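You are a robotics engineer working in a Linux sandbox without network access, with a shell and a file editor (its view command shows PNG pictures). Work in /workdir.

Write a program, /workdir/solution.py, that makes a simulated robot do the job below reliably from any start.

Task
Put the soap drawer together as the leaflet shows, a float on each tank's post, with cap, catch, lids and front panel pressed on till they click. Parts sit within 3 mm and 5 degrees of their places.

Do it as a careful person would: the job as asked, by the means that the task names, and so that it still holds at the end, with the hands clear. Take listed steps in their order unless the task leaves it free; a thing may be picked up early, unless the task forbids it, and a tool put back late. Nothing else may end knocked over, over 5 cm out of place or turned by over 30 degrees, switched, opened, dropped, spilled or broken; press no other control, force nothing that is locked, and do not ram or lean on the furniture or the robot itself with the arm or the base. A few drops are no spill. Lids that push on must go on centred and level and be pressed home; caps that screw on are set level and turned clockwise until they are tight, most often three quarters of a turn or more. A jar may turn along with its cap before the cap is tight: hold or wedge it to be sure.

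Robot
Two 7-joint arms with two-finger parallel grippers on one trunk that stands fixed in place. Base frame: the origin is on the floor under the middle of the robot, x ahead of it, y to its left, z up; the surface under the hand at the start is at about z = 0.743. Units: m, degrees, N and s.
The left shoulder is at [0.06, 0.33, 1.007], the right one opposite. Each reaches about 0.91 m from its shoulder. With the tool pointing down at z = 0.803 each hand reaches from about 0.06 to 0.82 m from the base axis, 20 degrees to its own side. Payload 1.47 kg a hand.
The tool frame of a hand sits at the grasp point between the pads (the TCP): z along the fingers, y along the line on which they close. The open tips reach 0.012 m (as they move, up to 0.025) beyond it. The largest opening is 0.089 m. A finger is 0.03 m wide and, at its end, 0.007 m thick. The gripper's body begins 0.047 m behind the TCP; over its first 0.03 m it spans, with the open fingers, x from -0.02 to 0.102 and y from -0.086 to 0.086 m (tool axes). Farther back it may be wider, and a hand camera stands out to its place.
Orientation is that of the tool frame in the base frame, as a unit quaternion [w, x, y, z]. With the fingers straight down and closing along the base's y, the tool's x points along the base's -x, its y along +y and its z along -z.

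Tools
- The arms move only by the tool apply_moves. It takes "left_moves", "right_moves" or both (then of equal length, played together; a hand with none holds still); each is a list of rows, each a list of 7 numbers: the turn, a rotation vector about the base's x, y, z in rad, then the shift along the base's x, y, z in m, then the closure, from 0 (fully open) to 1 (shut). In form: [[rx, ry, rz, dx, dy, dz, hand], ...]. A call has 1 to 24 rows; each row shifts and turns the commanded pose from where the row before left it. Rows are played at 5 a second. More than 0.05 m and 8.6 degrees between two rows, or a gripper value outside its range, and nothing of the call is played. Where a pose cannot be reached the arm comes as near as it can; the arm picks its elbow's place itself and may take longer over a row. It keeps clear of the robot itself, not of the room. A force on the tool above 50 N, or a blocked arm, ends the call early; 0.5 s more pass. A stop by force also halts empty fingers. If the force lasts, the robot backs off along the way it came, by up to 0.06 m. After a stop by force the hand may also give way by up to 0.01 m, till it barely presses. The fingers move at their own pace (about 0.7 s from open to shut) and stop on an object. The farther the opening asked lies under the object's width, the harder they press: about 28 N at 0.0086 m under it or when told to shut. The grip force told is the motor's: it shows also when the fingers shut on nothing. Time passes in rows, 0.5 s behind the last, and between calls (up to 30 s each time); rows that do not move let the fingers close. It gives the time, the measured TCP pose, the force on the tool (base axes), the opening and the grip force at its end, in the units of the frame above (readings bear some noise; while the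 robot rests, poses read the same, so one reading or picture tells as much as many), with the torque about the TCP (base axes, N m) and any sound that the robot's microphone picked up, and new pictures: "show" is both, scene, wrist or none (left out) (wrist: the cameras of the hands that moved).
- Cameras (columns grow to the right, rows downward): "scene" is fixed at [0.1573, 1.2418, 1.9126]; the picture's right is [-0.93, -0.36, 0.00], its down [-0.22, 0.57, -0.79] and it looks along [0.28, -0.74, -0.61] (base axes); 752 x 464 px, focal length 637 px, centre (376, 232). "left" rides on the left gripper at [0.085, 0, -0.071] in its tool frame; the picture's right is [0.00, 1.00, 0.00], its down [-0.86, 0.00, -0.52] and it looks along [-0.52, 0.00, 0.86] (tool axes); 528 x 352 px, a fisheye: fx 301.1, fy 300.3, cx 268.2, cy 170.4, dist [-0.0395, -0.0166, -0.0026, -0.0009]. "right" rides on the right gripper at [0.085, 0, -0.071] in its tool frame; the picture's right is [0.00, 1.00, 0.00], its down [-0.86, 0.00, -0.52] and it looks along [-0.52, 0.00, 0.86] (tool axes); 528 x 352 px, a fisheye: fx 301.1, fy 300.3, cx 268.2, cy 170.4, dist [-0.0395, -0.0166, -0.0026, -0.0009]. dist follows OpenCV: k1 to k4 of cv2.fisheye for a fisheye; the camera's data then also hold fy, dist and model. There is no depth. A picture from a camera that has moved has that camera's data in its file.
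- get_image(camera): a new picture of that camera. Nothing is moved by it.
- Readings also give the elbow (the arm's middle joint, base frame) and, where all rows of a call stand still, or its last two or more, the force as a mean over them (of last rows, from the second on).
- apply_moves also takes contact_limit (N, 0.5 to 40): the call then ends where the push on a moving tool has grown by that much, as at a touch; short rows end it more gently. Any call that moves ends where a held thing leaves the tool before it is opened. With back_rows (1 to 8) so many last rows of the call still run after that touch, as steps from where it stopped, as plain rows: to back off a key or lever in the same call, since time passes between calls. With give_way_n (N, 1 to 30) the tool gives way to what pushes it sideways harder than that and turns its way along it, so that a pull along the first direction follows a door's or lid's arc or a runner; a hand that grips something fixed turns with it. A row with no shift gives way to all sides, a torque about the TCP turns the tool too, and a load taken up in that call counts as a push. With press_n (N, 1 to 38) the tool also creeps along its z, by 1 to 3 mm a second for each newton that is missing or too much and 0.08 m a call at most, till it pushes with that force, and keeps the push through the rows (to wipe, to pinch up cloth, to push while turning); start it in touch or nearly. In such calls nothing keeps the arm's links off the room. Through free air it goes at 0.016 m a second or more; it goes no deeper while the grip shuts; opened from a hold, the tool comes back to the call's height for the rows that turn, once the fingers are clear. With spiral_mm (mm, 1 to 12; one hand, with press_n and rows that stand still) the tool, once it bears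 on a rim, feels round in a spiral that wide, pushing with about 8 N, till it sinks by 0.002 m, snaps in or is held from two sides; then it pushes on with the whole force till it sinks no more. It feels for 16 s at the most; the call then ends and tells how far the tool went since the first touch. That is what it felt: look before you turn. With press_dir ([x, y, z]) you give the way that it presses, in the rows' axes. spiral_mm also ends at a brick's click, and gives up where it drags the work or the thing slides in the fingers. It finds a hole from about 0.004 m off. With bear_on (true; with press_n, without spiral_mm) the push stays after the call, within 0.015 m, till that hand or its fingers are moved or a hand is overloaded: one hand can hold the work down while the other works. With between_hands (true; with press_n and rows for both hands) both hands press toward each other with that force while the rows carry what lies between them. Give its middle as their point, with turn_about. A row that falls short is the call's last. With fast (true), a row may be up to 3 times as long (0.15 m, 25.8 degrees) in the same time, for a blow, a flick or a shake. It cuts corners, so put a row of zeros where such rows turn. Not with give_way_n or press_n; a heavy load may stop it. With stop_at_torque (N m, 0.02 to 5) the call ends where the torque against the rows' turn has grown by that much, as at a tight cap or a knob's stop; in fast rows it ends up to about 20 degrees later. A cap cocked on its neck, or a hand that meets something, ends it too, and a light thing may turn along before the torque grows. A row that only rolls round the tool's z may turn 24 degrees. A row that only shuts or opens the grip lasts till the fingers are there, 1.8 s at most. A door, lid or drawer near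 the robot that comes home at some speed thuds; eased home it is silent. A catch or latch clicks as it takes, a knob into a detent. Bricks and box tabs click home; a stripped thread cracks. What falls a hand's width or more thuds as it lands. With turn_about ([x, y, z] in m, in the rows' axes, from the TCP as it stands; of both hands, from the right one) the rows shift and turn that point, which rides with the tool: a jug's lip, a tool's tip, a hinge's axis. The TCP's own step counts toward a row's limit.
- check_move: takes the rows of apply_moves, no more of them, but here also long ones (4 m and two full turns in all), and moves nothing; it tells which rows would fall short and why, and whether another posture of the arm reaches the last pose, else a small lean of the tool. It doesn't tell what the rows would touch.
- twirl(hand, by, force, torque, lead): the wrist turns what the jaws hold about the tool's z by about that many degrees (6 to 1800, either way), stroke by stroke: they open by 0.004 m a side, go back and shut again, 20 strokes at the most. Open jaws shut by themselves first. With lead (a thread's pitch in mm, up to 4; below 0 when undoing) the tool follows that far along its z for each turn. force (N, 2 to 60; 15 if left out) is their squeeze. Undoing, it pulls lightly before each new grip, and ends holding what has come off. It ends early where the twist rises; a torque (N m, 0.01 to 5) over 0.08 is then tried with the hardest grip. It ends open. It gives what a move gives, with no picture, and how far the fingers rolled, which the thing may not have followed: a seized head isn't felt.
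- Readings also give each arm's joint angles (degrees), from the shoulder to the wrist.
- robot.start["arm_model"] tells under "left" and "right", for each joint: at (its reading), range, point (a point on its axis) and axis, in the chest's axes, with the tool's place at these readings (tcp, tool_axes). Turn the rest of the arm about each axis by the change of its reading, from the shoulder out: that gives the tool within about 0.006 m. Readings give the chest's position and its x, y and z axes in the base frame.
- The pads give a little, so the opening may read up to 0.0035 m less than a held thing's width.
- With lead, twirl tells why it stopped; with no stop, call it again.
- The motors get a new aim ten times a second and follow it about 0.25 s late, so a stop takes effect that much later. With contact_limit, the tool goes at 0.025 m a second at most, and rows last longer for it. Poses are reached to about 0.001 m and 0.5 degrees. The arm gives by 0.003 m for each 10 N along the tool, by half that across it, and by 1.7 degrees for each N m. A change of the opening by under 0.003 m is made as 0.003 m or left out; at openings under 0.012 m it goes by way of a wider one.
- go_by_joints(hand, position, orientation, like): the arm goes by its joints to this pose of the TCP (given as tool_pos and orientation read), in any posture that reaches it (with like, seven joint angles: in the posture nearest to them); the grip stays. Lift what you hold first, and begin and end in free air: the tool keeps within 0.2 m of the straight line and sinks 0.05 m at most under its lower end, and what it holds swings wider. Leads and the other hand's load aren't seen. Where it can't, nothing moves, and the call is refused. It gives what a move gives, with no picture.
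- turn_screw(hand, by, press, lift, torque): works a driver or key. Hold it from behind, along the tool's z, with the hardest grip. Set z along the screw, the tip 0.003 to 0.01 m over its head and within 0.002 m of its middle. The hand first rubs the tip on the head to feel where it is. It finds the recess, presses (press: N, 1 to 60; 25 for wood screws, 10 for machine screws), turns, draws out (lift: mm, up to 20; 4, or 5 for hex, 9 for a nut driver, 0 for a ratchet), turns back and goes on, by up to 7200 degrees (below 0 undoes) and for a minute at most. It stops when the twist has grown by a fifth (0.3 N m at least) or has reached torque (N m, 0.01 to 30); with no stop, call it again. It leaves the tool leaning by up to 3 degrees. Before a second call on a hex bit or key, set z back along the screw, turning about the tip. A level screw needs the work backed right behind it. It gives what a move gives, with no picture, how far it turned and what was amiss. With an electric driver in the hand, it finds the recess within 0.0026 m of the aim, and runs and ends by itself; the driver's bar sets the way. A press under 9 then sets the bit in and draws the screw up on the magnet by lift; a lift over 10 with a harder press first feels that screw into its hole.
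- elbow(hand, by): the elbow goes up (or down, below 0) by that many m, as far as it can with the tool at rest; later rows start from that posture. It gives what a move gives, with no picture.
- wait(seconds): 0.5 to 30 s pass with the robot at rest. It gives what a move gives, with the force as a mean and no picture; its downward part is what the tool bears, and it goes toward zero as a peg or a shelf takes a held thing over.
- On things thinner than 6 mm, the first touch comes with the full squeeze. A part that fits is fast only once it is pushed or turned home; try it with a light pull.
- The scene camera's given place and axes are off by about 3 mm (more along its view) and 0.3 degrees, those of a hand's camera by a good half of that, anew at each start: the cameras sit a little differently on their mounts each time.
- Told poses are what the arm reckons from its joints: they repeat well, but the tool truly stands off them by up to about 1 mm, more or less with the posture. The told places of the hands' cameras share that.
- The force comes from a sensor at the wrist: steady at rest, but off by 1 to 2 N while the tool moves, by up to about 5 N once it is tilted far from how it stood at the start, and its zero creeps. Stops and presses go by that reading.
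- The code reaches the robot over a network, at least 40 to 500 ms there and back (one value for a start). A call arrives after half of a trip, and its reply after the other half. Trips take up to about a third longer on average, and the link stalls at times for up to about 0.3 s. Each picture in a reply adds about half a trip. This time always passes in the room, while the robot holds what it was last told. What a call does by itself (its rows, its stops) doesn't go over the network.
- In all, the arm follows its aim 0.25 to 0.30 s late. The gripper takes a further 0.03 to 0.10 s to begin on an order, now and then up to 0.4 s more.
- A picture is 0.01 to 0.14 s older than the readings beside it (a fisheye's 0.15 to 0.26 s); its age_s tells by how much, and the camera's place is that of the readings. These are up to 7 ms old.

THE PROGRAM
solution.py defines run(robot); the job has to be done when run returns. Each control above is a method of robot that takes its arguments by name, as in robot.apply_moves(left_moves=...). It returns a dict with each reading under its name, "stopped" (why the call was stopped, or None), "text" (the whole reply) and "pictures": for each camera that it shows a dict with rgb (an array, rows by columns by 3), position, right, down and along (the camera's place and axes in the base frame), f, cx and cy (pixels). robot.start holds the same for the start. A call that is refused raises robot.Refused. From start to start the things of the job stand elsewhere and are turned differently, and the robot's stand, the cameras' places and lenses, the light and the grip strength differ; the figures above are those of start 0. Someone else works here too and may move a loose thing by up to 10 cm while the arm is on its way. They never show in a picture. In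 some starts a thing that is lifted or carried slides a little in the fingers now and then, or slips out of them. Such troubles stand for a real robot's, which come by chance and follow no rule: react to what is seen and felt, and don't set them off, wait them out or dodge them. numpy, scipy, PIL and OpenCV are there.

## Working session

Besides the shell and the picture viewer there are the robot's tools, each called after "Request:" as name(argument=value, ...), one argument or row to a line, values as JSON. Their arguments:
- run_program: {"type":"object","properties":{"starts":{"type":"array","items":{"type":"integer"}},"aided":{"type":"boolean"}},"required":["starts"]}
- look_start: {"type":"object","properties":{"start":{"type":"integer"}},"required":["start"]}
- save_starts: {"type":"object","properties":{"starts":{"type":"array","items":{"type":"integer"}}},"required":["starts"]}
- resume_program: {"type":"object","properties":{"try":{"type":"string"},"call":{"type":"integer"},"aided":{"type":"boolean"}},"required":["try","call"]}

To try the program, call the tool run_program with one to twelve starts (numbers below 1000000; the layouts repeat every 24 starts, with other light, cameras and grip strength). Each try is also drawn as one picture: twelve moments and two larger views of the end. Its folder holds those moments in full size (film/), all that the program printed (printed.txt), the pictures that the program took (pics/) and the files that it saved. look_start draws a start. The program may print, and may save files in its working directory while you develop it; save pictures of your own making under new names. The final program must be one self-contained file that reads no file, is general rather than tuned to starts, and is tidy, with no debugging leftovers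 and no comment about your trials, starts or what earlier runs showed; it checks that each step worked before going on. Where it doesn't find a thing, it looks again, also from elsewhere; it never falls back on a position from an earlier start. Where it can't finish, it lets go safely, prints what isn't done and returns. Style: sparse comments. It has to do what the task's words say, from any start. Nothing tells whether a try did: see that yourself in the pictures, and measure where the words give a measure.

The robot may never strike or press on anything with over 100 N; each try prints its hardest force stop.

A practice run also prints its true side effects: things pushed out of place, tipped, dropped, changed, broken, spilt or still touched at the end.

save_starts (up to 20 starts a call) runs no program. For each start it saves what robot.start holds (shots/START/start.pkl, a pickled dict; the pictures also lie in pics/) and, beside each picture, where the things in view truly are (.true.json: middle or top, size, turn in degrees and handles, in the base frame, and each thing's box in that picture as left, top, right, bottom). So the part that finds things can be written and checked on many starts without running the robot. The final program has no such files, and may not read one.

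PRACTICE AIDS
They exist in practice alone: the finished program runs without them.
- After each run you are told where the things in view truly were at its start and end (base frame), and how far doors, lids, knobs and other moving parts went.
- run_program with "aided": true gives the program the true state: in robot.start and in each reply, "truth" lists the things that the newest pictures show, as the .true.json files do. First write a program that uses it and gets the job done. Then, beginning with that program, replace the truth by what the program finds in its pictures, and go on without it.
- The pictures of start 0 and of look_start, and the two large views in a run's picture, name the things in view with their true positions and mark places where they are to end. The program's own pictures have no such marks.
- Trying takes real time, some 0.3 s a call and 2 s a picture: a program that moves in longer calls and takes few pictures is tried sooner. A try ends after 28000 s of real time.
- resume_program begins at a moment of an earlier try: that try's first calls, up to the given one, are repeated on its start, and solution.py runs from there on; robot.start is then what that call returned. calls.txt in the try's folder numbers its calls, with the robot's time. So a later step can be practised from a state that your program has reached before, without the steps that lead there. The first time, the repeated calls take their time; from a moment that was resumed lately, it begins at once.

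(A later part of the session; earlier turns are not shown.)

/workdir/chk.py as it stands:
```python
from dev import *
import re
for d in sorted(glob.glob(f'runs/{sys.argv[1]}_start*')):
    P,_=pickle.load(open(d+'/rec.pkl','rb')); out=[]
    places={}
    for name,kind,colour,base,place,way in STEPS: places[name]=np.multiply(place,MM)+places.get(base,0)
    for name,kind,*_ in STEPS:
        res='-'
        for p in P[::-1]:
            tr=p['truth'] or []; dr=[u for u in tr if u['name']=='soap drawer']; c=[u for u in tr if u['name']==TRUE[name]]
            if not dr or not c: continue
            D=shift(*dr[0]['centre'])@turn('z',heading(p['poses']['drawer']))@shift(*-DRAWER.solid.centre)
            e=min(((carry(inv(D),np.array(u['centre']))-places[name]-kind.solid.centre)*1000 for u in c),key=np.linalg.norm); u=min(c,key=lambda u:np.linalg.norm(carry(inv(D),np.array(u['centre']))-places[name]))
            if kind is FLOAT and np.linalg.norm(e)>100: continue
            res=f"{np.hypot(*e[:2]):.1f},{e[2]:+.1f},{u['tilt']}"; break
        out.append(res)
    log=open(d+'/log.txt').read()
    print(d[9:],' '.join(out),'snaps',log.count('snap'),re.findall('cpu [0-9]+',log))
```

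Request:
run_program(
  starts=[60,61,62,63,64,65,66,67,68,69,70,72],
  aided=true,
)

```text
start 60: the program ran to its end; ended at 558 s after 283 calls; force stops 0; side effects: none; picture: runs/016_start60/film.png
truly, at the start (base frame, m): soap drawer middle [0.63, 0.11, 0.761], turned -89.0 degrees; blue detergent tank middle [0.594, 0.291, 0.763], turned -94.0 degrees; tank float middle [0.659, 0.482, 0.743], turned 81.0 degrees; pink softener tank middle [0.593, -0.094, 0.763], turned -100.0 degrees; tank float middle [0.498, -0.298, 0.743], turned 54.0 degrees; powder flap middle [0.805, -0.257, 0.768], turned -96.0 degrees; blue tank lid middle [0.583, -0.19, 0.745], turned -86.0 degrees; pink tank lid middle [0.513, 0.376, 0.745], turned -84.0 degrees; siphon cap middle [0.782, -0.118, 0.76], turned 91.0 degrees; release catch middle [0.601, 0.448, 0.744], turned -93.0 degrees; drawer front panel middle [0.739, 0.356, 0.769], turned -89.0 degrees
truly, at the end (base frame, m): soap drawer middle [0.624, 0.113, 0.761], turned -89.0 degrees; blue detergent tank middle [0.62, 0.178, 0.77], turned -89.0 degrees; pink softener tank middle [0.622, 0.048, 0.77], turned -89.0 degrees; powder flap middle [0.615, 0.112, 0.771], turned -89.0 degrees; blue tank lid middle [0.614, 0.178, 0.804], turned -89.0 degrees; pink tank lid middle [0.616, 0.048, 0.804], turned 91.0 degrees; siphon cap middle [0.701, 0.114, 0.767], turned 80.0 degrees; release catch middle [0.72, 0.044, 0.783], turned -89.0 degrees; drawer front panel middle [0.524, 0.112, 0.777], turned -89.0 degrees; pillar candle middle [0.963, 0.638, 0.794], turned -77.0 degrees

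start 61: the program ran to its end; ended at 629 s after 297 calls; force stops 0; side effects: none; picture: runs/016_start61/film.png
truly, at the start (base frame, m): soap drawer middle [0.647, 0.036, 0.76], turned -32.0 degrees; blue detergent tank middle [0.582, 0.223, 0.762], turned -86.0 degrees; tank float middle [0.489, 0.301, 0.742], turned -95.0 degrees; pink softener tank middle [0.629, -0.166, 0.762], turned -95.0 degrees; tank float middle [0.629, -0.382, 0.742], turned 120.0 degrees; powder flap middle [0.724, -0.369, 0.767], turned -55.0 degrees; blue tank lid middle [0.636, -0.252, 0.744], turned -91.0 degrees; pink tank lid middle [0.6, 0.315, 0.744], turned -76.0 degrees; siphon cap middle [0.789, -0.231, 0.759], turned 128.0 degrees; release catch middle [0.629, 0.383, 0.743], turned -85.0 degrees; drawer front panel middle [0.742, 0.358, 0.768], turned -97.0 degrees
truly, at the end (base frame, m): soap drawer middle [0.647, 0.037, 0.76], turned -32.0 degrees; blue detergent tank middle [0.59, 0.068, 0.769], turned -32.0 degrees; pink softener tank middle [0.7, 0.0, 0.769], turned -32.0 degrees; powder flap middle [0.643, 0.03, 0.77], turned -32.0 degrees; blue tank lid middle [0.586, 0.063, 0.803], turned -32.0 degrees; pink tank lid middle [0.697, -0.005, 0.803], turned -32.0 degrees; siphon cap middle [0.687, 0.102, 0.766], turned 124.0 degrees; release catch middle [0.757, 0.081, 0.782], turned 148.0 degrees; drawer front panel middle [0.594, -0.048, 0.776], turned -32.0 degrees; slotted rest middle [0.722, -0.37, 0.741], turned -55.0 degrees; pillar candle middle [0.948, 0.594, 0.792], turned -75.0 degrees
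Trying again: the fingers missed the release catch.

start 62: the program ran to its end; ended at 847 s after 405 calls; force stops 0; side effects: none; picture: runs/016_start62/film.png
truly, at the start (base frame, m): soap drawer middle [0.657, 0.019, 0.774], turned -83.0 degrees; blue detergent tank middle [0.552, 0.199, 0.776], turned -84.0 degrees; tank float middle [0.453, 0.283, 0.756], turned 71.0 degrees; pink softener tank middle [0.569, -0.173, 0.776], turned -102.0 degrees; tank float middle [0.71, -0.358, 0.756], turned 108.0 degrees; powder flap middle [0.835, -0.313, 0.781], turned -103.0 degrees; blue tank lid middle [0.628, -0.283, 0.758], turned -63.0 degrees; pink tank lid middle [0.602, 0.286, 0.758], turned -80.0 degrees; siphon cap middle [0.794, -0.202, 0.773], turned 95.0 degrees; release catch middle [0.616, 0.397, 0.757], turned 150.0 degrees; drawer front panel middle [0.755, 0.347, 0.757], turned -79.0 degrees
truly, at the end (base frame, m): soap drawer middle [0.655, 0.019, 0.774], turned -80.0 degrees; blue detergent tank middle [0.641, 0.083, 0.783], turned -80.0 degrees; pink softener tank middle [0.665, -0.046, 0.783], turned -80.0 degrees; powder flap middle [0.647, 0.018, 0.784], turned -80.0 degrees; blue tank lid middle [0.635, 0.082, 0.817], turned -80.0 degrees; pink tank lid middle [0.659, -0.047, 0.817], turned -80.0 degrees; siphon cap middle [0.731, 0.033, 0.78], turned 95.0 degrees; release catch middle [0.762, -0.033, 0.796], turned -82.0 degrees; drawer front panel middle [0.557, 0.001, 0.79], turned -80.0 degrees; pillar candle middle [0.94, 0.585, 0.806], turned -71.0 degrees
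Trying again: the powder flap slipped out of the fingers.
Trying again: the fingers missed the blue lid.

start 63: the program ran to its end; ended at 637 s after 284 calls; force stops 0; side effects: none; picture: runs/016_start63/film.png
truly, at the start (base frame, m): soap drawer middle [0.614, 0.058, 0.76], turned -91.0 degrees; blue detergent tank middle [0.581, 0.228, 0.762], turned -93.0 degrees; tank float middle [0.682, 0.435, 0.742], turned 83.0 degrees; pink softener tank middle [0.546, -0.121, 0.762], turned -85.0 degrees; tank float middle [0.449, -0.325, 0.742], turned 69.0 degrees; powder flap middle [0.674, -0.356, 0.767], turned -96.0 degrees; blue tank lid middle [0.579, -0.21, 0.744], turned -94.0 degrees; pink tank lid middle [0.564, 0.336, 0.744], turned -120.0 degrees; siphon cap middle [0.704, -0.213, 0.759], turned 80.0 degrees; release catch middle [0.673, 0.329, 0.743], turned -74.0 degrees; drawer front panel middle [0.772, 0.339, 0.768], turned -112.0 degrees; slotted rest middle [0.672, -0.355, 0.741], turned -96.0 degrees
truly, at the end (base frame, m): soap drawer middle [0.614, 0.056, 0.76], turned -91.0 degrees; blue detergent tank middle [0.612, 0.121, 0.769], turned -90.0 degrees; pink softener tank middle [0.611, -0.009, 0.769], turned -91.0 degrees; powder flap middle [0.607, 0.057, 0.77], turned 89.0 degrees; blue tank lid middle [0.606, 0.121, 0.804], turned -91.0 degrees; pink tank lid middle [0.605, -0.009, 0.804], turned 89.0 degrees; siphon cap middle [0.691, 0.056, 0.767], turned 0.0 degrees; release catch middle [0.709, -0.015, 0.783], turned -91.0 degrees; drawer front panel middle [0.514, 0.057, 0.777], turned -91.0 degrees; slotted rest middle [0.673, -0.355, 0.741], turned -96.0 degrees; pillar candle middle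 [0.963, 0.593, 0.793], turned -79.0 degrees

start 64: the program ran to its end; ended at 623 s after 313 calls; force stops 0; side effects: none; picture: runs/016_start64/film.png
truly, at the start (base frame, m): soap drawer middle [0.55, 0.175, 0.774], turned 95.0 degrees; blue detergent tank middle [0.466, 0.373, 0.776], turned -85.0 degrees; tank float middle [0.444, 0.466, 0.756], turned -129.0 degrees; pink softener tank middle [0.541, 0.022, 0.776], turned -87.0 degrees; tank float middle [0.521, -0.179, 0.756], turned 84.0 degrees; powder flap middle [0.667, -0.217, 0.781], turned -87.0 degrees; blue tank lid middle [0.662, -0.121, 0.758], turned -90.0 degrees; pink tank lid middle [0.561, 0.462, 0.758], turned -102.0 degrees; siphon cap middle [0.657, -0.018, 0.765], turned 131.0 degrees; release catch middle [0.59, 0.563, 0.757], turned -113.0 degrees; drawer front panel middle [0.702, 0.442, 0.782], turned -89.0 degrees; slotted rest middle [0.665, -0.217, 0.755], turned -87.0 degrees
truly, at the end (base frame, m): soap drawer middle [0.55, 0.176, 0.774], turned 95.0 degrees; blue detergent tank middle [0.559, 0.112, 0.783], turned 96.0 degrees; pink softener tank middle [0.547, 0.241, 0.783], turned 96.0 degrees; powder flap middle [0.558, 0.177, 0.784], turned 95.0 degrees; blue tank lid middle [0.565, 0.112, 0.817], turned -84.0 degrees; pink tank lid middle [0.553, 0.241, 0.817], turned 96.0 degrees; siphon cap middle [0.473, 0.169, 0.78], turned -151.0 degrees; release catch middle [0.448, 0.236, 0.796], turned 95.0 degrees; drawer front panel middle [0.649, 0.185, 0.79], turned 95.0 degrees; slotted rest middle [0.666, -0.217, 0.755], turned -87.0 degrees; pillar candle middle [0.938, 0.734, 0.806], turned -78.0 degrees

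start 65: the program ran to its end; ended at 859 s after 396 calls; force stops 0; side effects: none; picture: runs/016_start65/film.png
truly, at the start (base frame, m): soap drawer middle [0.617, 0.014, 0.774], turned -88.0 degrees; blue detergent tank middle [0.52, 0.222, 0.776], turned -95.0 degrees; tank float middle [0.495, 0.407, 0.756], turned -141.0 degrees; pink softener tank middle [0.495, -0.148, 0.776], turned -85.0 degrees; tank float middle [0.531, -0.326, 0.756], turned 154.0 degrees; powder flap middle [0.748, -0.359, 0.781], turned -102.0 degrees; blue tank lid middle [0.516, -0.248, 0.758], turned -96.0 degrees; pink tank lid middle [0.585, 0.316, 0.758], turned -89.0 degrees; siphon cap middle [0.741, -0.17, 0.773], turned 105.0 degrees; release catch middle [0.662, 0.385, 0.757], turned 131.0 degrees; drawer front panel middle [0.759, 0.312, 0.782], turned -97.0 degrees
truly, at the end (base frame, m): soap drawer middle [0.603, 0.012, 0.774], turned -90.0 degrees; blue detergent tank middle [0.599, 0.077, 0.783], turned -90.0 degrees; pink softener tank middle [0.601, -0.053, 0.783], turned -90.0 degrees; powder flap middle [0.595, 0.012, 0.784], turned 90.0 degrees; blue tank lid middle [0.593, 0.077, 0.818], turned 90.0 degrees; pink tank lid middle [0.595, -0.053, 0.818], turned -90.0 degrees; siphon cap middle [0.68, 0.012, 0.781], turned 36.0 degrees; release catch middle [0.699, -0.058, 0.797], turned 91.0 degrees; drawer front panel middle [0.503, 0.012, 0.791], turned -90.0 degrees; slotted rest middle [0.747, -0.358, 0.755], turned -102.0 degrees
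Trying again: the fingers missed the release catch.
Trying again: the float of the blue tank slipped out of the fingers.
Trying again: the float of the pink tank slipped out of the fingers.
Trying again: the float of the pink tank slipped out of the fingers.

start 66: the program ran to its end; ended at 676 s after 321 calls; force stops 0; side effects: none; picture: runs/016_start66/film.png
truly, at the start (base frame, m): soap drawer middle [0.65, 0.043, 0.759], turned -87.0 degrees; blue detergent tank middle [0.504, 0.223, 0.761], turned -97.0 degrees; tank float middle [0.464, 0.361, 0.741], turned 101.0 degrees; pink softener tank middle [0.639, -0.15, 0.761], turned -72.0 degrees; tank float middle [0.627, -0.335, 0.741], turned -48.0 degrees; powder flap middle [0.822, -0.262, 0.766], turned -121.0 degrees; blue tank lid middle [0.648, -0.238, 0.743], turned -87.0 degrees; pink tank lid middle [0.608, 0.317, 0.743], turned -89.0 degrees; siphon cap middle [0.787, -0.151, 0.751], turned -93.0 degrees; release catch middle [0.653, 0.397, 0.742], turned -35.0 degrees; drawer front panel middle [0.736, 0.375, 0.767], turned -84.0 degrees
truly, at the end (base frame, m): soap drawer middle [0.649, 0.043, 0.759], turned -87.0 degrees; blue detergent tank middle [0.642, 0.108, 0.768], turned -87.0 degrees; pink softener tank middle [0.65, -0.022, 0.768], turned -87.0 degrees; powder flap middle [0.641, 0.043, 0.769], turned -86.0 degrees; blue tank lid middle [0.636, 0.108, 0.802], turned -87.0 degrees; pink tank lid middle [0.644, -0.022, 0.802], turned -87.0 degrees; siphon cap middle [0.726, 0.047, 0.765], turned -27.0 degrees; release catch middle [0.748, -0.022, 0.781], turned -87.0 degrees; drawer front panel middle [0.549, 0.037, 0.775], turned -86.0 degrees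; pillar candle middle [0.96, 0.602, 0.792], turned -75.0 degrees
Trying again: the fingers missed the pink lid.

start 67: the program ran to its end; ended at 569 s after 285 calls; force stops 0; side effects: none; picture: runs/016_start67/film.png
truly, at the start (base frame, m): soap drawer middle [0.658, 0.107, 0.766], turned -100.0 degrees; blue detergent tank middle [0.556, 0.291, 0.768], turned -64.0 degrees; tank float middle [0.502, 0.506, 0.748], turned 119.0 degrees; pink softener tank middle [0.63, -0.089, 0.768], turned -84.0 degrees; tank float middle [0.613, -0.253, 0.748], turned -57.0 degrees; powder flap middle [0.719, -0.293, 0.773], turned -52.0 degrees; blue tank lid middle [0.729, -0.19, 0.75], turned -87.0 degrees; pink tank lid middle [0.561, 0.398, 0.75], turned -79.0 degrees; siphon cap middle [0.779, -0.082, 0.765], turned 70.0 degrees; release catch middle [0.696, 0.442, 0.749], turned -87.0 degrees; drawer front panel middle [0.751, 0.404, 0.774], turned -92.0 degrees
truly, at the end (base frame, m): soap drawer middle [0.656, 0.107, 0.766], turned -100.0 degrees; blue detergent tank middle [0.665, 0.172, 0.775], turned -101.0 degrees; pink softener tank middle [0.641, 0.044, 0.775], turned -100.0 degrees; powder flap middle [0.649, 0.108, 0.776], turned 80.0 degrees; blue tank lid middle [0.659, 0.173, 0.809], turned -101.0 degrees; pink tank lid middle [0.635, 0.045, 0.809], turned 80.0 degrees; siphon cap middle [0.732, 0.093, 0.772], turned 106.0 degrees; release catch middle [0.737, 0.021, 0.788], turned -100.0 degrees; drawer front panel middle [0.558, 0.125, 0.782], turned -100.0 degrees; slotted rest middle [0.718, -0.294, 0.747], turned -51.0 degrees; pillar candle middle [0.956, 0.681, 0.798], turned -74.0 degrees

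start 68: the program ran to its end; ended at 1049 s after 445 calls; force stops 0; side effects: none; picture: runs/016_start68/film.png
truly, at the start (base frame, m): soap drawer middle [0.639, 0.002, 0.763], turned 95.0 degrees; blue detergent tank middle [0.639, 0.206, 0.765], turned -77.0 degrees; tank float middle [0.503, 0.257, 0.745], turned 102.0 degrees; pink softener tank middle [0.557, -0.162, 0.765], turned -84.0 degrees; tank float middle [0.631, -0.366, 0.745], turned 10.0 degrees; powder flap middle [0.702, -0.388, 0.77], turned -93.0 degrees; blue tank lid middle [0.591, -0.248, 0.747], turned -94.0 degrees; pink tank lid middle [0.642, 0.307, 0.747], turned -86.0 degrees; siphon cap middle [0.769, -0.198, 0.754], turned -116.0 degrees; release catch middle [0.671, 0.409, 0.746], turned 140.0 degrees; drawer front panel middle [0.79, 0.254, 0.771], turned -80.0 degrees; slotted rest middle [0.7, -0.388, 0.744], turned -93.0 degrees
truly, at the end (base frame, m): soap drawer middle [0.432, 0.069, 0.762], turned 44.0 degrees; blue detergent tank middle [0.387, 0.022, 0.77], turned 44.0 degrees; pink softener tank middle [0.48, 0.113, 0.772], turned 44.0 degrees; powder flap middle [0.437, 0.063, 0.772], turned 44.0 degrees; blue tank lid middle [0.39, 0.018, 0.805], turned 44.0 degrees; pink tank lid middle [0.483, 0.108, 0.806], turned -136.0 degrees; siphon cap middle [0.378, 0.124, 0.767], turned 157.0 degrees; release catch middle [0.415, 0.187, 0.784], turned 44.0 degrees; drawer front panel middle [0.502, -0.002, 0.779], turned 44.0 degrees; slotted rest middle [0.701, -0.388, 0.744], turned -93.0 degrees; pillar candle middle [0.968, 0.555, 0.795], turned -78.0 degrees
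Trying again: the front panel is not in its place.
Trying again: the front panel slipped out of the fingers.
Trying again: the front panel did not go in.
Trying again: the front panel has not clicked.
Not sure: the front panel sits in its place, but no click was heard.

start 69: the program ran to its end; ended at 563 s after 277 calls; force stops 0; side effects: none; picture: runs/016_start69/film.png
truly, at the start (base frame, m): soap drawer middle [0.652, 0.207, 0.759], turned -97.0 degrees; blue detergent tank middle [0.507, 0.405, 0.761], turned -88.0 degrees; tank float middle [0.411, 0.554, 0.741], turned 73.0 degrees; pink softener tank middle [0.595, 0.019, 0.761], turned -92.0 degrees; tank float middle [0.499, -0.171, 0.741], turned 48.0 degrees; powder flap middle [0.796, -0.122, 0.766], turned -90.0 degrees; blue tank lid middle [0.662, -0.081, 0.743], turned -91.0 degrees; pink tank lid middle [0.58, 0.5, 0.743], turned -84.0 degrees; siphon cap middle [0.81, 0.049, 0.75], turned -28.0 degrees; release catch middle [0.632, 0.628, 0.742], turned -87.0 degrees; drawer front panel middle [0.72, 0.547, 0.767], turned -103.0 degrees
truly, at the end (base frame, m): soap drawer middle [0.645, 0.211, 0.759], turned -92.0 degrees; blue detergent tank middle [0.645, 0.275, 0.768], turned -92.0 degrees; pink softener tank middle [0.64, 0.146, 0.768], turned -92.0 degrees; powder flap middle [0.637, 0.21, 0.769], turned -92.0 degrees; blue tank lid middle [0.639, 0.275, 0.802], turned -92.0 degrees; pink tank lid middle [0.634, 0.146, 0.802], turned -92.0 degrees; siphon cap middle [0.722, 0.208, 0.765], turned 78.0 degrees; release catch middle [0.738, 0.137, 0.781], turned -92.0 degrees; drawer front panel middle [0.545, 0.214, 0.775], turned -92.0 degrees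; pillar candle middle [0.922, 0.784, 0.791], turned -74.0 degrees

start 70: the program ran to its end; ended at 813 s after 383 calls; force stops 0; side effects: none; picture: runs/016_start70/film.png
truly, at the start (base frame, m): soap drawer middle [0.604, 0.045, 0.772], turned -66.0 degrees; blue detergent tank middle [0.593, 0.214, 0.774], turned -88.0 degrees; tank float middle [0.442, 0.345, 0.754], turned 53.0 degrees; pink softener tank middle [0.571, -0.142, 0.774], turned -90.0 degrees; tank float middle [0.604, -0.359, 0.754], turned 109.0 degrees; powder flap middle [0.68, -0.382, 0.779], turned -105.0 degrees; blue tank lid middle [0.539, -0.268, 0.756], turned -104.0 degrees; pink tank lid middle [0.598, 0.316, 0.756], turned -107.0 degrees; siphon cap middle [0.686, -0.212, 0.763], turned 167.0 degrees; release catch middle [0.589, 0.411, 0.755], turned -41.0 degrees; drawer front panel middle [0.729, 0.318, 0.78], turned -102.0 degrees
truly, at the end (base frame, m): soap drawer middle [0.6, 0.05, 0.772], turned -66.0 degrees; blue detergent tank middle [0.571, 0.109, 0.781], turned -66.0 degrees; pink softener tank middle [0.624, -0.01, 0.781], turned -66.0 degrees; powder flap middle [0.593, 0.047, 0.782], turned 114.0 degrees; blue tank lid middle [0.565, 0.106, 0.815], turned -66.0 degrees; pink tank lid middle [0.619, -0.012, 0.815], turned 114.0 degrees; siphon cap middle [0.67, 0.082, 0.778], turned -85.0 degrees; release catch middle [0.716, 0.025, 0.794], turned 114.0 degrees; drawer front panel middle [0.509, 0.009, 0.788], turned -66.0 degrees; slotted rest middle [0.678, -0.381, 0.753], turned -105.0 degrees; pillar candle middle [0.941, 0.575, 0.804], turned -76.0 degrees
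Trying again: the powder flap slipped out of the fingers.
Trying again: the fingers missed the pink tank.

start 72: the program ran to its end; ended at 656 s after 316 calls; force stops 0; side effects: none; picture: runs/016_start72/film.png
truly, at the start (base frame, m): soap drawer middle [0.609, -0.055, 0.775], turned -58.0 degrees; blue detergent tank middle [0.636, 0.146, 0.777], turned 90.0 degrees; tank float middle [0.628, 0.309, 0.757], turned 104.0 degrees; pink softener tank middle [0.56, -0.249, 0.777], turned -104.0 degrees; tank float middle [0.406, -0.329, 0.757], turned 111.0 degrees; powder flap middle [0.763, -0.446, 0.782], turned -66.0 degrees; blue tank lid middle [0.545, -0.338, 0.759], turned -84.0 degrees; pink tank lid middle [0.583, 0.246, 0.759], turned -101.0 degrees; siphon cap middle [0.706, -0.349, 0.767], turned -133.0 degrees; release catch middle [0.73, 0.274, 0.758], turned 102.0 degrees; drawer front panel middle [0.796, 0.209, 0.783], turned -100.0 degrees; slotted rest middle [0.761, -0.446, 0.756], turned -66.0 degrees
truly, at the end (base frame, m): soap drawer middle [0.614, -0.048, 0.775], turned -50.0 degrees; blue detergent tank middle [0.569, 0.0, 0.784], turned -50.0 degrees; pink softener tank middle [0.653, -0.1, 0.784], turned -50.0 degrees; powder flap middle [0.608, -0.053, 0.785], turned 130.0 degrees; blue tank lid middle [0.565, -0.004, 0.818], turned -50.0 degrees; pink tank lid middle [0.648, -0.104, 0.818], turned -50.0 degrees; siphon cap middle [0.673, 0.001, 0.781], turned 58.0 degrees; release catch middle [0.732, -0.041, 0.797], turned 127.0 degrees; drawer front panel middle [0.537, -0.112, 0.791], turned -50.0 degrees; slotted rest middle [0.764, -0.445, 0.756], turned -65.0 degrees; trinket dish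 middle [0.92, -0.636, 0.76], turned -108.0 degrees
```

```bash
cd /workdir && python3 chk.py 016; n=$(grep -n 'PLAN front panel' runs/016_start68/log.txt | head -1 | cut -d: -f1); tail -n +$((n-6)) runs/016_start68/log.txt | cut -c1-170
```

```text
start60 0.2,-0.3,0 0.8,+0.5,0 1.6,-0.3,2 0.1,-0.3,0 0.1,-0.3,0 0.6,+1.2,0 0.4,+1.2,0 0.2,-0.3,0 0.2,-0.3,0 0.6,-0.3,0 snaps 5 ['cpu 72']
start61 0.7,-0.3,0 0.4,+0.5,0 0.5,-0.3,0 0.7,-0.3,0 0.8,-0.3,0 1.5,+1.2,0 2.3,+1.2,0 1.2,-0.3,0 0.7,-0.3,0 0.5,-0.3,0 snaps 5 ['cpu 68']
start62 0.3,-0.3,0 0.5,+0.5,0 0.6,-0.3,0 0.9,-0.3,0 1.2,-0.3,0 1.4,+1.2,0 1.8,+1.2,0 0.9,-0.3,0 1.1,-0.3,0 0.2,-0.3,0 snaps 5 ['cpu 104']
start63 0.6,+0.7,0 0.2,+1.5,0 1.2,-0.3,0 0.4,-0.3,0 0.4,-0.3,0 0.5,+1.2,0 0.9,+1.2,0 0.4,+0.7,0 0.4,+0.7,0 0.3,+0.7,0 snaps 5 ['cpu 69']
start64 0.4,-0.3,0 0.8,+0.5,0 0.4,-0.3,0 0.4,-0.3,0 0.3,-0.3,0 0.8,+1.2,0 0.3,+1.2,0 0.1,-0.3,0 0.6,-0.3,0 0.6,-0.3,0 snaps 5 ['cpu 76']
start65 0.0,+0.7,0 0.5,+1.5,0 0.3,-0.3,0 1.1,-0.3,0 0.9,-0.3,0 1.1,+1.2,180 0.9,+1.2,180 1.1,+0.7,0 0.9,+0.7,0 0.2,+0.7,0 snaps 5 ['cpu 113']
start66 0.3,-0.3,0 0.4,+0.5,0 0.5,-0.3,0 0.5,-0.3,0 0.3,-0.3,0 0.8,+1.2,0 0.8,+1.2,0 0.8,-0.3,0 0.5,-0.3,0 0.6,-0.3,0 snaps 5 ['cpu 78']
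start67 0.3,-0.3,0 0.4,+0.5,0 0.7,-0.3,0 0.6,-0.3,0 0.5,-0.3,0 0.5,+1.2,0 1.1,+1.2,0 0.5,-0.3,0 0.5,-0.3,0 0.2,-0.3,0 snaps 5 ['cpu 72']
start68 0.2,-1.3,1 0.8,+0.5,1 0.6,-0.3,2 0.8,-1.3,1 0.8,+0.7,1 1.5,+0.2,1 1.2,+1.2,1 1.9,-0.3,1 1.7,+0.7,1 0.4,+0.7,1 snaps 5 ['cpu 172']
start69 0.1,-0.3,0 0.4,+0.5,0 1.3,-0.3,0 1.2,-0.3,0 0.4,-0.3,0 2.0,+1.2,0 1.1,+1.2,0 1.4,-0.3,0 0.5,-0.3,0 0.8,-0.3,0 snaps 5 ['cpu 69']
start70 0.3,-0.3,0 0.5,+0.5,0 0.2,-0.3,0 1.1,-0.3,0 0.4,-0.3,0 1.4,+1.2,0 0.8,+1.2,0 0.5,-0.3,0 1.0,-0.3,0 0.1,-0.3,0 snaps 5 ['cpu 106']
start72 0.4,-0.3,0 0.5,+0.5,0 0.1,-0.3,0 1.1,-0.3,0 0.5,-0.3,0 1.4,+1.2,0 1.1,+1.2,0 0.5,-0.3,0 0.9,-0.3,0 0.4,-0.3,0 snaps 5 ['cpu 77']
260 press 22 [-3.9 2.3 22.7] [0.8 -0.3 -0.7]
261 ease [1.1 -0.2 2.0]
265 photo 44 left j [12, 37, 17, 77, -11, 67, -10]
265 drawer 0.95 362 [-0.1 -0.6 0.1] 0.05 [0.1 0.1]
265 confirm 0.88 133 [-0.3 0.3 -0.9] 1.26 inf
265 TRUTH rel [-0.8 0.8 0.1] drawer [-0.4 -1.1 1.0] yaw -180 tilt 0
265 PLAN front panel 4.67 left seat  tilts 32 23 w 20.40
267 photo 45 left j [15, 48, 5, 69, -41, 61, -36]
267 behind front panel 0.98 132 3.17 0.04
273 gap 21.30 20.40 [0.2 -0.3 3.4]
278 photo 46 left j [16, 57, 5, 46, 18, 69, 108]
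278 drawer 0.97 304 [1.1 0.8 0.2] 0.18 [0.3 0.3]
278 load 1 0.84 26 0.91 32 79 [0.2 0.3]  [0.0 0.7 0.7 0.2 0.1 0.2] [-3.2 0.6 2.5 0.4 0.4 0.2]
278 TRUTH rel [0.1 4.5 1.4] drawer [0.8 -0.3 1.1] yaw 0 tilt 1
281 sink [0.0 -0.5 30.9] [0.4 -0.1 0]
282    > it sank and bears again, or is held from two sides; the comm 
282 spiral [0.4 5.1 1.8] [-0.1 0.1 0.3]
284 sink [0.4 5.2 1.8] [0.0 0 0.4]
285    >  snap
285 press 13 [-0.8 0.2 11.4] [0.1 5.2 0.6]
286 ease [-0.7 0.1 0.3]
290 photo 47 left j [14, 52, 4, 57, 19, 63, 104]
290 drawer 0.97 434 [-0.3 0 0.4] 0.12 [0.2 0.2]
290 confirm 0.94 130 [0.1 1.5 1.4] 179.97 0.00
293 photo 48 right j [11, 36, 8, 88, 36, 34, -9]
293 confirm 0.89 280 [0.1 0.4 2.9] 0.12 5.40
296 photo 49 left j [9, 34, 28, 91, -42, 43, -107]
296 confirm 0.85 358 [0.0 1.1 2.0] 0.90 4.19
296 ## Trying again: the front panel is not in its place.
299 photo 50 right j [19, 43, 0, 70, 20, 50, 23]
302 photo 51 left j [16, 32, 6, 92, 1, 34, 81]
302 drawer 0.97 467 [0.1 -0.6 -0.1] 0.28 [0.2 0.2]
305 photo 52 left j [18, 47, 31, 69, -49, 68, -108]
305 drawer 0.97 476 [-0.1 0 -0.1] 0.04 [0.2 0.2]
308 photo 53 right j [19, 43, 0, 70, 20, 50, 23]
308 drawer 0.97 478 [0 0 0] 0.03 [0.2 0.2]
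308 PLAN front panel 4.86 left table  tilts 24 22 w 20.40
311 photo 54 left j [-1, 51, 30, 66, -3, 56, -67]
311 behind front panel 0.95 105 2.06 0.57
317 gap 21.60 20.40 [1.0 -0.9 -0.3]
320    > the held thing left the tool; the commanded pose is now the  thud
320 ## Trying again: the front panel slipped out of the fingers.
324 photo 55 left j [-14, -16, 0, 129, 17, 31, -26]
326 photo 56 right j [-3, -19, -2, 132, 5, 29, -9]
328 photo 57 left j [20, -13, 0, 125, -23, 34, 36]
332 photo 58 right j [26, -7, 3, 119, -28, 38, 46]
332 drawer 0.95 2289 [-44.6 278.3 -1.6] 174.40 [0.1 0.1]
335 photo 59 left j [0, -11, 25, 142, -26, 48, -122]
340 photo 60 left j [-35, 14, 6, 123, 41, 75, 128]
340 drawer 0.83 389 [-1.6 -1.0 -0.5] 0.08 [0.3 0.3]
344 photo 61 right j [45, 41, 2, 75, 21, 48, 35]
344 drawer 0.89 358 [0.2 0.2 -0.4] 0.08 [0.3 0.3]
347 photo 62 left j [-18, 27, 16, 92, 4, 83, 42]
347 drawer 0.92 353 [0.1 0.2 -0.4] 0.09 [0.3 0.3]
347 PLAN front panel 0.18 left seat  tilts 4 0 w 20.40
349 photo 63 left j [-7, 4, 14, 126, 0, 54, 96]
349 behind front panel 0.94 108 2.02 1.48
354 gap 22.50 20.40 [1.6 1.3 -0.1]
358 photo 64 left j [-6, -1, 13, 131, 0, 50, 96]
358 drawer 0.34 146 [346.4 -429.7 2.3] 143.55 [2.1 3.1]
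358 load 1 0.89 29 0.89 30 68 [8.0 0.6]  [0 0.8 0.6 0.2 -1.3 0.2] [-1.2 0.8 1.1 0.3 -1.1 0.2]
358 observer 1.64 35.00
361 photo 65 left j [-6, -1, 12, 131, 1, 50, 61]
363 photo 66 right j [38, 26, 0, 86, 37, 49, 33]
363 drawer 0.17 451 [-17.4 -246.8 2.3] 7.00 [0.6 0.8]
363 drawer 0.21 938 [-23.9 -33.5 2.3] 35.21 [0.2 0.2]
363 load 2 0.56 2 0.64 37 220 [0.3 0.3] SLID [0.1 -0.2 1.1 0 1.1 0.1] [0.1 -0.3 2.3 0.1 0.8 0.1]
366 photo 67 left j [-6, -1, 12, 131, 1, 50, 95]
366 drawer 0.25 148 [295.0 -463.9 2.3] 154.93 [2.5 3.4]
366 TRUTH rel [-0.7 -1.2 75.3] drawer [1.5 1.7 -74.6] yaw 0 tilt 2
369 photo 68 left j [-6, -1, 13, 131, 0, 51, 97]
369 drawer 0.24 143 [291.7 -458.5 2.3] 152.50 [2.3 3.1]
369 load 1 0.85 27 0.87 28 73 [8.0 0.6]  [0 0.3 -0.4 0 0.1 0.1] [-0.6 0.3 -1.5 0.1 -0.8 0]
369 observer 1.64 35.00
372 photo 69 left j [-5, -2, 12, 131, 0, 50, 61]
374 photo 70 right j [38, 26, 0, 86, 37, 50, 33]
374 drawer 0.18 355 [66.2 -275.5 2.3] 52.15 [0.5 0.8]
374 drawer 0.14 712 [38.3 -109.5 2.3] 34.81 [0.3 0.3]
374 load 2 0.63 29 0.66 44 221 [0.3 0.3] SLID [0.2 0.2 0.3 0.1 0 -0.1] [0.2 0 0.6 0.9 -0.1 -0.1]
377 photo 71 left j [-6, -1, 12, 131, 0, 50, 96]
377 drawer 0.30 160 [177.9 -349.8 2.3] 146.86 [1.9 2.0]
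377 TRUTH rel [-1.1 -1.1 77.2] drawer [1.5 1.7 -76.6] yaw 0 tilt 2
380 photo 72 left j [-5, -2, 12, 132, 0, 50, 97]
380 drawer 0.26 128 [181.7 -352.0 2.3] 149.81 [7.3 2.6]
380 load 1 0.86 28 0.88 29 74 [8.0 0.7]  [0.0 0 -0.4 0 0.1 0] [-0.3 0.1 -1.5 0 -0.8 -0.1]
380 observer 1.67 35.00
383 photo 73 left j [-4, -2, 11, 131, 1, 50, 61]
385 photo 74 right j [38, 26, 0, 86, 37, 50, 34]
385 drawer 0.21 288 [87.3 -261.2 2.3] 50.05 [0.6 0.9]
385 drawer 0.14 762 [40.2 -109.0 2.3] 34.90 [0.3 0.3]
385 load 2 0.61 26 0.65 45 221 [0.3 0.3] SLID [-0.1 0.2 0.4 0.1 0 0] [-0.1 0.1 0.9 0.2 -0.2 0]
388 photo 75 left j [-5, -2, 12, 132, 0, 50, 96]
388 drawer 0.20 132 [289.9 -457.6 2.3] 153.51 [2.7 3.2]
388 TRUTH rel [-0.4 -0.7 78.9] drawer [1.5 0.7 -78.6] yaw 0 tilt 2
393 photo 76 left j [3, 24, 39, 102, -18, 60, -87]
393 load 1 0.92 33 0.91 32 73 [8.0 0.6]  [0.0 0 -0.5 0 0.5 -0.3] [0.0 0 -1.3 0 0.2 -0.3]
398 ## Trying again: the front panel did not go in.
401 photo 77 right j [30, 20, -3, 100, 15, 62, 50]
403 photo 78 right j [45, 2, 6, 134, -57, 33, 22]
403 drawer 0.63 559 [-181.6 -189.1 2.3] 134.55 [0.4 0.4]
407 photo 79 left j [26, 38, 35, 81, -42, 83, 24]
407 drawer 0.91 521 [20.6 -20.8 -0.4] 0.37 [0.2 0.2]
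410 photo 80 left j [-16, 35, 65, 101, -35, 66, -90]
410 behind front panel 0.97 79 0.90 0.26
414 tips 0.00 [0.3 0.5 0.9]
415 press 13 [-1.2 3.9 14.6] 
416 press 22 [-3.0 5.8 24.9] 
417 press 30 [-2.2 5.7 32.3] 
418 press 38 [-2.2 5.0 41.3] 
419 ease [0.6 -0.1 0.7]
422 photo 81 left j [-15, 34, 64, 100, -33, 67, -92]
422 drawer 0.96 466 [-0.8 -0.3 -0.2] 0.18 [0.1 0.2]
422 confirm 0.98 141 [0 0.2 0.3] 179.87 0.64
426 photo 82 right j [12, 42, 17, 70, 9, 83, 24]
426 confirm 0.97 297 [0.6 0.4 0.3] 0.56 32.49
426 TRUTH rel [0.8 0.7 -0.6] drawer [-1.4 -0.6 1.1] yaw 0 tilt 1
426 ## Trying again: the front panel has not clicked.
429 photo 83 left j [8, 22, 34, 102, -14, 60, -103]
429 behind front panel 0.97 125 0.77 0.87
433 tips 0.00 [-0.1 0.8 -0.5]
434 press 13 [-1.8 2.2 14.4] 
435 press 22 [-3.6 3.7 25.1] 
436 press 30 [-3.7 5.2 32.3] 
437 press 38 [-4.1 5.3 41.1] 
438 ease [0.1 0.1 0.7]
441 photo 84 left j [7, 20, 34, 103, -14, 60, -104]
441 drawer 0.97 445 [0.5 -0.5 -0.4] 0.09 [0.1 0.2]
441 confirm 0.97 78 [-0.2 0.2 0.3] 179.94 1.03
444 photo 85 right j [13, 42, 15, 70, 10, 83, 23]
444 confirm 0.97 300 [1.0 0.6 0.3] 0.62 34.36
444 TRUTH rel [-0.3 -0.3 -0.5] drawer [-0.9 -0.1 0.7] yaw 0 tilt 1
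445 ## Not sure: the front panel sits in its place, but no click was heard.
445 cpu 172.17 t 1048.70
```

```bash
cd /workdir && cat src/60_bench.py
```

```text
# ---------------------------------------------------------------- moving about and looking

SURVEYS = [[(0.57, y, 1.09, 38) for y in (0.44, -0.37, 0.17, -0.1)],
           [(0.5, y, 1.06, 12) for y in (0.56, -0.46, 0.28, -0.22, 0.04)]]
HEADROOM = 0.088
CLEAR_LEAD = 12
ON_MAT = np.array([50 * MM, 50 * MM, 0.4 * MM, 0.002, 0.002, 1.0])


class Retry(Exception):
    """A step didn't go as planned."""


def limb(hand, T):
    """Points along an arm and at its camera."""
    place, flange = T[..., :3, 3], T[..., :3, 3] - 0.25 * T[..., :3, 2]
    return np.stack([place, (place + flange) / 2, (T @ EYE)[..., :3, 3]]
                    + [flange + f * (SHOULDER[hand] + 0.2 * UP - flange) for f in (0, 0.15, 0.3, 0.5)], -2)


def crowd(hand, poses, other):
    """Which poses of a hand bring its arm near that of the other hand."""
    gaps = limb(hand, poses)[:, :, None] - limb(OTHER[hand], other)
    return np.linalg.norm(gaps, axis=-1).min((1, 2)) < 0.125


class Bench:
    """Both arms, and what is known of the things on the table."""

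    def __init__(self, robot):
        self.link = Link(robot)
        self.arms = {hand: Arm(self.link, hand) for hand in HANDS}
        self.cameras = {hand: Camera() for hand in HANDS}
        self.table = 0.743
        self.drawer = Thing('drawer', DRAWER, 'white')
        self.leaflet, self.stand = Thing('leaflet', LEAFLET, 'white'), Thing('stand', STAND, None)
        named = {'drawer': self.drawer}
        for name, kind, colour, base, place, way_in in STEPS:
            named[name] = Thing(name, kind, colour, named[base], place, way_in)
        self.parts = list(named.values())[1:]
        self.load = self.holder = self.grip = None

    def known(self, but=None):
        return [thing for thing in (self.drawer, self.leaflet, self.stand, *self.parts)
                if thing.pose is not None and thing is not but]

    def relief(self, but=None):
        return Relief(self.known(but), self.table)

    def put(self, thing, T):
        """Note a new pose of a thing, and of all that is mounted on it."""
        for part in self.parts:
            if part.mounted and part.base is thing:
                self.put(part, T @ inv(thing.pose) @ part.pose)
        thing.pose = T

    def check(self, reply):
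        """Follow the load after a move, and notice if it is gone."""
        if self.load:
            arm, thing = self.arms[self.holder], self.load
            self.put(thing, arm.pose @ inv(self.grip.tools))
            if 'left the tool' in (reply['stopped'] or '') or arm.gap < self.grip.width - 5 * MM:
                self.load = self.holder = thing.pose = None
                raise Retry(f'the {thing.name} slipped out of the fingers')
        return reply

    def travel(self, hand, goal):
        """Go to a pose over everything that is in the way."""
        arm, load = self.arms[hand], self.load if hand == self.holder else None
        if np.less(apart(arm.pose, goal), (MM, 1)).all() and (load or abs(arm.gap - arm.opening) < 3 * MM):
            return
        points = hand_points(round(max(arm.gap, arm.opening), 3))
        if load:
            points = np.r_[points, carry(inv(self.grip.tools), load.kind.solid.points)]
        relief = self.relief(load)
        for _ in range(3):
            poses = arm.blend(goal)
            need = relief.lift(poses, points, 12 * MM)
            if np.linalg.norm((goal - arm.pose)[:2, 3]) > 0.03:
                need = np.maximum(need, self.table + HEADROOM - carry(poses, points)[..., 2].min(1))
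            need = maximum_filter1d(need.clip(0), 3)
            poses[:, 2, 3] += np.minimum(np.maximum.accumulate(need), np.maximum.accumulate(need[::-1])[::-1])
            reply = self.check(arm.follow(poses[int(need[0] == 0):]))
            if need[-1] > 0 and not reply['stopped']:
                reply = self.check(arm.follow([goal], contact_limit=12))
            distance, angle = apart(arm.pose, goal)
            if distance < 6 * MM and angle < 3:
                return
            reached = np.dot([4.0, 0.02], apart(poses, arm.pose)).argmin()
            self.check(arm.follow([poses[reached], moved(poses[max(reached - 4, 0)], 0.07 * UP)]))
            if 'force' in (reply['stopped'] or ''):
                break
            self.unwind(hand)
        raise Retry(f'the {hand} hand did not get through')

    def unwind(self, hand):
        """Bring the arm back into its plain posture where it stands."""
        with contextlib.suppress(self.link.robot.Refused):
            self.arms[hand].by_joints(self.arms[hand].pose)
        self.check(self.link.reading)

    def park(self, hand):
        middle = 0.1 if self.drawer.pose is None else self.drawer.centre[1]
        goal = tool_pose((0.6, np.clip(middle + 0.7 * SIDE[hand], -0.63, 0.63), 1.0), 180, (0, -0.2, 0))
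        if apart(self.arms[hand].pose, goal)[0] > 0.02:
            self.travel(hand, goal)
            if abs(self.arms[hand].read('joint angles')[2]) > 25:
                self.unwind(hand)

    def photo(self, hand):
        arm, other = self.arms[hand], self.arms[OTHER[hand]]
        reply = self.check(arm.rest(show='wrist'))
        hands = [(fingers_solid(round(arm.gap, 3)), arm.pose), (hand_solid(round(other.gap, 3)), other.pose)]
        return View(reply['pictures'][hand], self.cameras[hand], hands, self.known())

    def viewpoint(self, thing, earlier, hands, steep, wish=None, holding=None):
        """The best place for a close view of a thing from another side than the earlier ones: cost, hand and tool
        pose. holding is the pose of the hand that holds the thing."""
        centre, points, others = thing.centre, carry(thing.pose, thing.kind.hull.points), self.known(self.load or thing)
        far = 0.17 + 0.65 * thing.kind.radius + 0.05 * bool(self.load)
        tools = moved(POINTINGS, centre - POINTINGS[:, :3, :3] @ carry(EYE, np.array([0, -0.06, 1]) * far))
        tools = tools[Relief(others + [thing], self.table).lift(tools, hand_points(WIDEST), 12 * MM) < 0]
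        eyes = (tools @ EYE)[:, :3, 3]
        sides = unit(eyes - centre)
        plain = (np.degrees(np.arcsin(sides[:, 2])) - steep) ** 2 / 600
        plain += sum(3 * ramp(sides @ unit(view.eye - centre), 0.4, 1) for view in earlier)
        blocks, options, best = [(other.kind.solid, other.pose) for other in others], [], (np.inf, None, 0)
        if self.load:
            plain += 12 * ramp(np.abs(sides @ holding[:3, 1]), 0.65, 0) ** 2
            plain[crowd(OTHER[self.holder], tools, holding)] = np.inf
            blocks.append((hand_solid(self.grip.width), holding))
        else:
            plain += sum(2 * ramp(np.abs(sides @ thing.pose[:3, :3] @ normal), 0.6, 0.2) for normal, *_ in thing.kind.shades)
        for hand in hands:
            cost = plain + strain(hand, tools)
            cost += apart(tools, self.arms[hand].pose)[1] / 180 if wish is None else (apart(tools, wish)[1] / 25) ** 2
            options += [(cost[k], hand, k) for k in np.argsort(cost)[:150]]
        for cost, hand, k in sorted(options):
            if cost < best[0] and not (self.load and crowd(hand, self.arms[hand].blend(tools[k]), holding).any()):
                sight = points - eyes[k]
                depth = np.min([solid.depth(carry(inv(T), eyes[k]), unit(sight) @ T[:3, :3]) for solid, T in blocks], axis=0)
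                best = min(best, (cost + 5 * (depth < np.linalg.norm(sight, axis=1) - 2 * MM).mean(), hand, k))
        return best[0], best[1], tools[best[2]]

    def look_from(self, hand, tool):
        self.arms[hand].opening = WIDEST
        self.travel(hand, tool)
        return self.photo(hand)

    def look_at(self, thing, earlier=(), hands=HANDS, steep=55, wish=None):
        """A close view of a thing, in a list that is empty if there is none to be had."""
        _, hand, tool = self.viewpoint(thing, earlier, hands, steep, wish)
        if not hand:
            return []
        self.park(OTHER[hand])
        return [self.look_from(hand, tool)]

    def look_at_load(self):
        """Views of the load by both hands, or none; it is turned toward the free hand if need be."""
        arm, turned, options = self.arms[self.holder], copy.copy(self.load), []
        for roll in (0, 35, -35, 70, -70):
            holding = about(self.load.centre, turn('z', roll)) @ arm.pose
            turned.pose = holding @ inv(self.grip.tools)
            cost = strain(arm.hand, holding) + abs(roll) / 35 if roll else 0
            if roll and self.relief(self.load).lift(holding[None], hand_points(self.grip.width), 12 * MM) > 0:
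                continue
            view = self.viewpoint(turned, (), [OTHER[arm.hand]], 40, holding=holding)
            options.append((cost + view[0], holding, *view[1:]))
        cost, holding, hand, tool = min(options, key=lambda option: option[0])
        note('observer', cost, apart(holding, arm.pose)[1])
        if cost == np.inf:
            return []
        self.travel(arm.hand, holding)
        return [self.photo(arm.hand), self.look_from(hand, tool)]

    def overview(self, stations):
        views = []
        for x, y, z, pitch in stations:
            hand = HANDS[y < 0]
            if self.drawer.pose is not None and self.arms[hand].pose[2, 3] < 0.98:
                self.park(hand)
            if abs(self.arms[OTHER[hand]].pose[1, 3] - y) < 0.33 or self.arms[OTHER[hand]].pose[2, 3] < 0.95:
                self.park(OTHER[hand])
            if self.arms[hand].opening < WIDEST:
                self.arms[hand].open(WIDEST)
            with contextlib.suppress(self.link.robot.Refused):
                self.arms[hand].by_joints(tool_pose((x, y, z), 180, (0, -np.radians(pitch), 0)))
            views.append(self.photo(hand))
        return views

    def first_look(self):
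        views = []
        for stations in SURVEYS:
            views += self.overview(stations)
            for camera in self.cameras.values():
                camera.balance(views)
            fit = find_drawer(self.drawer, views, self.table, [], ON_MAT + [0, 0, 0.02, 0, 0, 0])
            if fit.match > 0.5 and fit.merit > 150:
                break
        else:
            raise Retry('the drawer is nowhere in sight')
        self.drawer.pose, self.drawer.sigma, self.table = fit.pose, ON_MAT, fit.pose[2, 3] - MAT
        self.leaflet.pose = find_leaflet(views, self.table, self.drawer)
        self.find_missing(views)
        close = []
        for hand in HANDS[::-1]:
            out = self.drawer.centre - SHOULDER[hand]
            for yaw in np.degrees(np.arctan2(out[1], out[0])) + np.array([45, 180, 315]):
                close += self.look_at(self.drawer, hands=[hand], wish=tool_pose((0, 0, 0), yaw))
        fit = Fit(self.drawer, self.drawer.pose, close[-1:], self.known(), ANYHOW, FAR)
        if fit.match < 0.5 or apart(fit.pose, self.drawer.pose)[0] > 9 * MM:
            raise Retry('the drawer has moved')
        calibrate(self.drawer, views + close, self.known())
        self.table = self.drawer.pose[2, 3] - MAT
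        for thing in self.parts + [self.stand]:
            thing.pose = None
        self.find_missing(views)
        self.share_floats()
        self.drawer.sure = True

    def find_missing(self, views):
        for thing in sorted(self.parts, key=lambda part: -part.kind.radius):
            fit = None if thing.pose is not None else find_part(thing, views, self.known(), self.table)
            if fit:
                self.adopt(thing, fit, views)

    def adopt(self, thing, fit, views):
        fit, lead = best_twin(thing, fit.pose, views, self.known(), fit.sigma)
        thing.pose, thing.sigma = fit.pose, fit.sigma
        thing.sure = fit.match > 0.85 and lead > CLEAR_LEAD * (1 if lean(fit.pose) < 5 else 4) and fit.sigma is not ANYHOW
        if thing.kind is FLAP and lean(fit.pose) < 15 and fit.sigma is not ANYHOW:
            self.stand.pose = shift(*fit.pose[:2, 3], self.table) @ turn('z', heading(fit.pose))

    def track_drawer(self, views):
        """Bring the drawer's pose up to date; tells whether the views show it."""
        drawer = self.drawer
        fit = best_of(Fit(drawer, drawer.pose, views, self.known(), ON_MAT, reaches) for reaches in (NEAR[1:], FAR))
        if fit.match < 0.6 and fit.seen > 60:
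            riders = [part for part in self.parts if part.mounted or part is self.load]
            fit = best_of([fit, find_drawer(drawer, views, self.table, riders, ON_MAT)])
        note('drawer', fit.match, fit.seen, (fit.pose - drawer.pose)[:3, 3] / MM, apart(fit.pose, drawer.pose)[1], fit.spread[:2] / MM)
        shown = fit.match > 0.6 and fit.spread[:2].max() < 0.6 * MM
        if shown:
            self.put(drawer, fit.pose)
        return shown

    def register(self, view):
        """Take the arm's own error out of a view, so that it agrees with where the drawer is."""
        sigma = np.array([2 * MM] * 3 + [0.003] * 3)
        fit = best_of(Fit(self.drawer, self.drawer.pose, [view], self.known(), sigma, reaches, pose(p=view.eye))
                      for reaches in (NEAR[1:], FAR[1:]))
        if fit.match > 0.6:
            view.told = self.drawer.pose @ inv(fit.pose) @ view.told
        return view

    def review(self, views):
        """Follow the loose parts that the views show, and forget those that have left their places."""
        for thing in self.parts:
            if thing.pose is not None and not thing.mounted:
                fit = Fit(thing, thing.pose, views, self.known(), thing.sigma, FAR[1:])
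                if fit.seen < 20 + 500 * thing.kind.radius:
                    continue
                if fit.match < 0.45:
                    thing.pose = None
                elif fit.match > 0.7 and apart(fit.pose, thing.pose)[0] > 3 * MM + 3 * fit.spread[:3].max():
                    thing.pose = fit.pose

    def search(self, wanted):
        """Look over the table, then into the drawer and the tanks, till the wanted thing shows."""
        hollow = [thing for thing in self.known() if thing.kind in (DRAWER, TANK)]
        alike = [part for part in self.parts if (part.kind, part.colour) == (wanted.kind, wanted.colour) and not part.mounted]
        for place in SURVEYS[:1] + hollow + SURVEYS[1:]:
            if place in SURVEYS:
                views = self.overview(place)
                self.track_drawer(views)
                self.review(views)
            elif place.pose is not None:
                views = []
                for _ in range(3):
                    views += self.look_at(place, views, steep=70)
            self.find_missing(views)
            for part in alike:
                if part.pose is not None and not part.sure:
                    with contextlib.suppress(Retry):
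                        self.inspect(part)
            if all(part.pose is not None for part in alike):
                break
        if wanted.pose is None:
            raise Retry(f'the {wanted.name} is nowhere in sight')
        if wanted.kind is FLOAT:
            self.share_floats()

    def share_floats(self):
        """Give each tank the float that is nearer to it."""
        a, b = (part for part in self.parts if part.kind is FLOAT)
        if a.pose is None or b.pose is None or a.mounted:
            return
        far = np.array([[np.linalg.norm(part.off_seat(other.pose)[0]) for other in (a, b)] for part in (a, b)])
        if np.linalg.det(far) > 0:
            (a.pose, a.sigma, a.sure), (b.pose, b.sigma, b.sure) = (b.pose, b.sigma, b.sure), (a.pose, a.sigma, a.sure)

    def inspect(self, thing):
        """Make sure how a thing lies, by close views from several sides."""
        views = self.look_at(thing)
        for _ in range(3):
            views += self.look_at(thing, views)
            if not views:
                thing.pose = None
                raise Retry(f'the {thing.name} is out of reach')
            if self.track_drawer(views[:1]):
                views[-1] = self.register(views[-1])
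            guess, thing.pose = Fit(thing, thing.pose, views, self.known(), thing.sigma, FAR), None
            self.review(views)
            fit = find_part(thing, views, self.known(), self.table, [guess])
            if not fit:
                raise Retry(f'the {thing.name} is not where it was seen')
            self.adopt(thing, fit, views)
            if thing.sure or len(views) > 2 and len(thing.kind.twins) == 1:
                break
        thing.sure = True
        self.find_missing(views)
```

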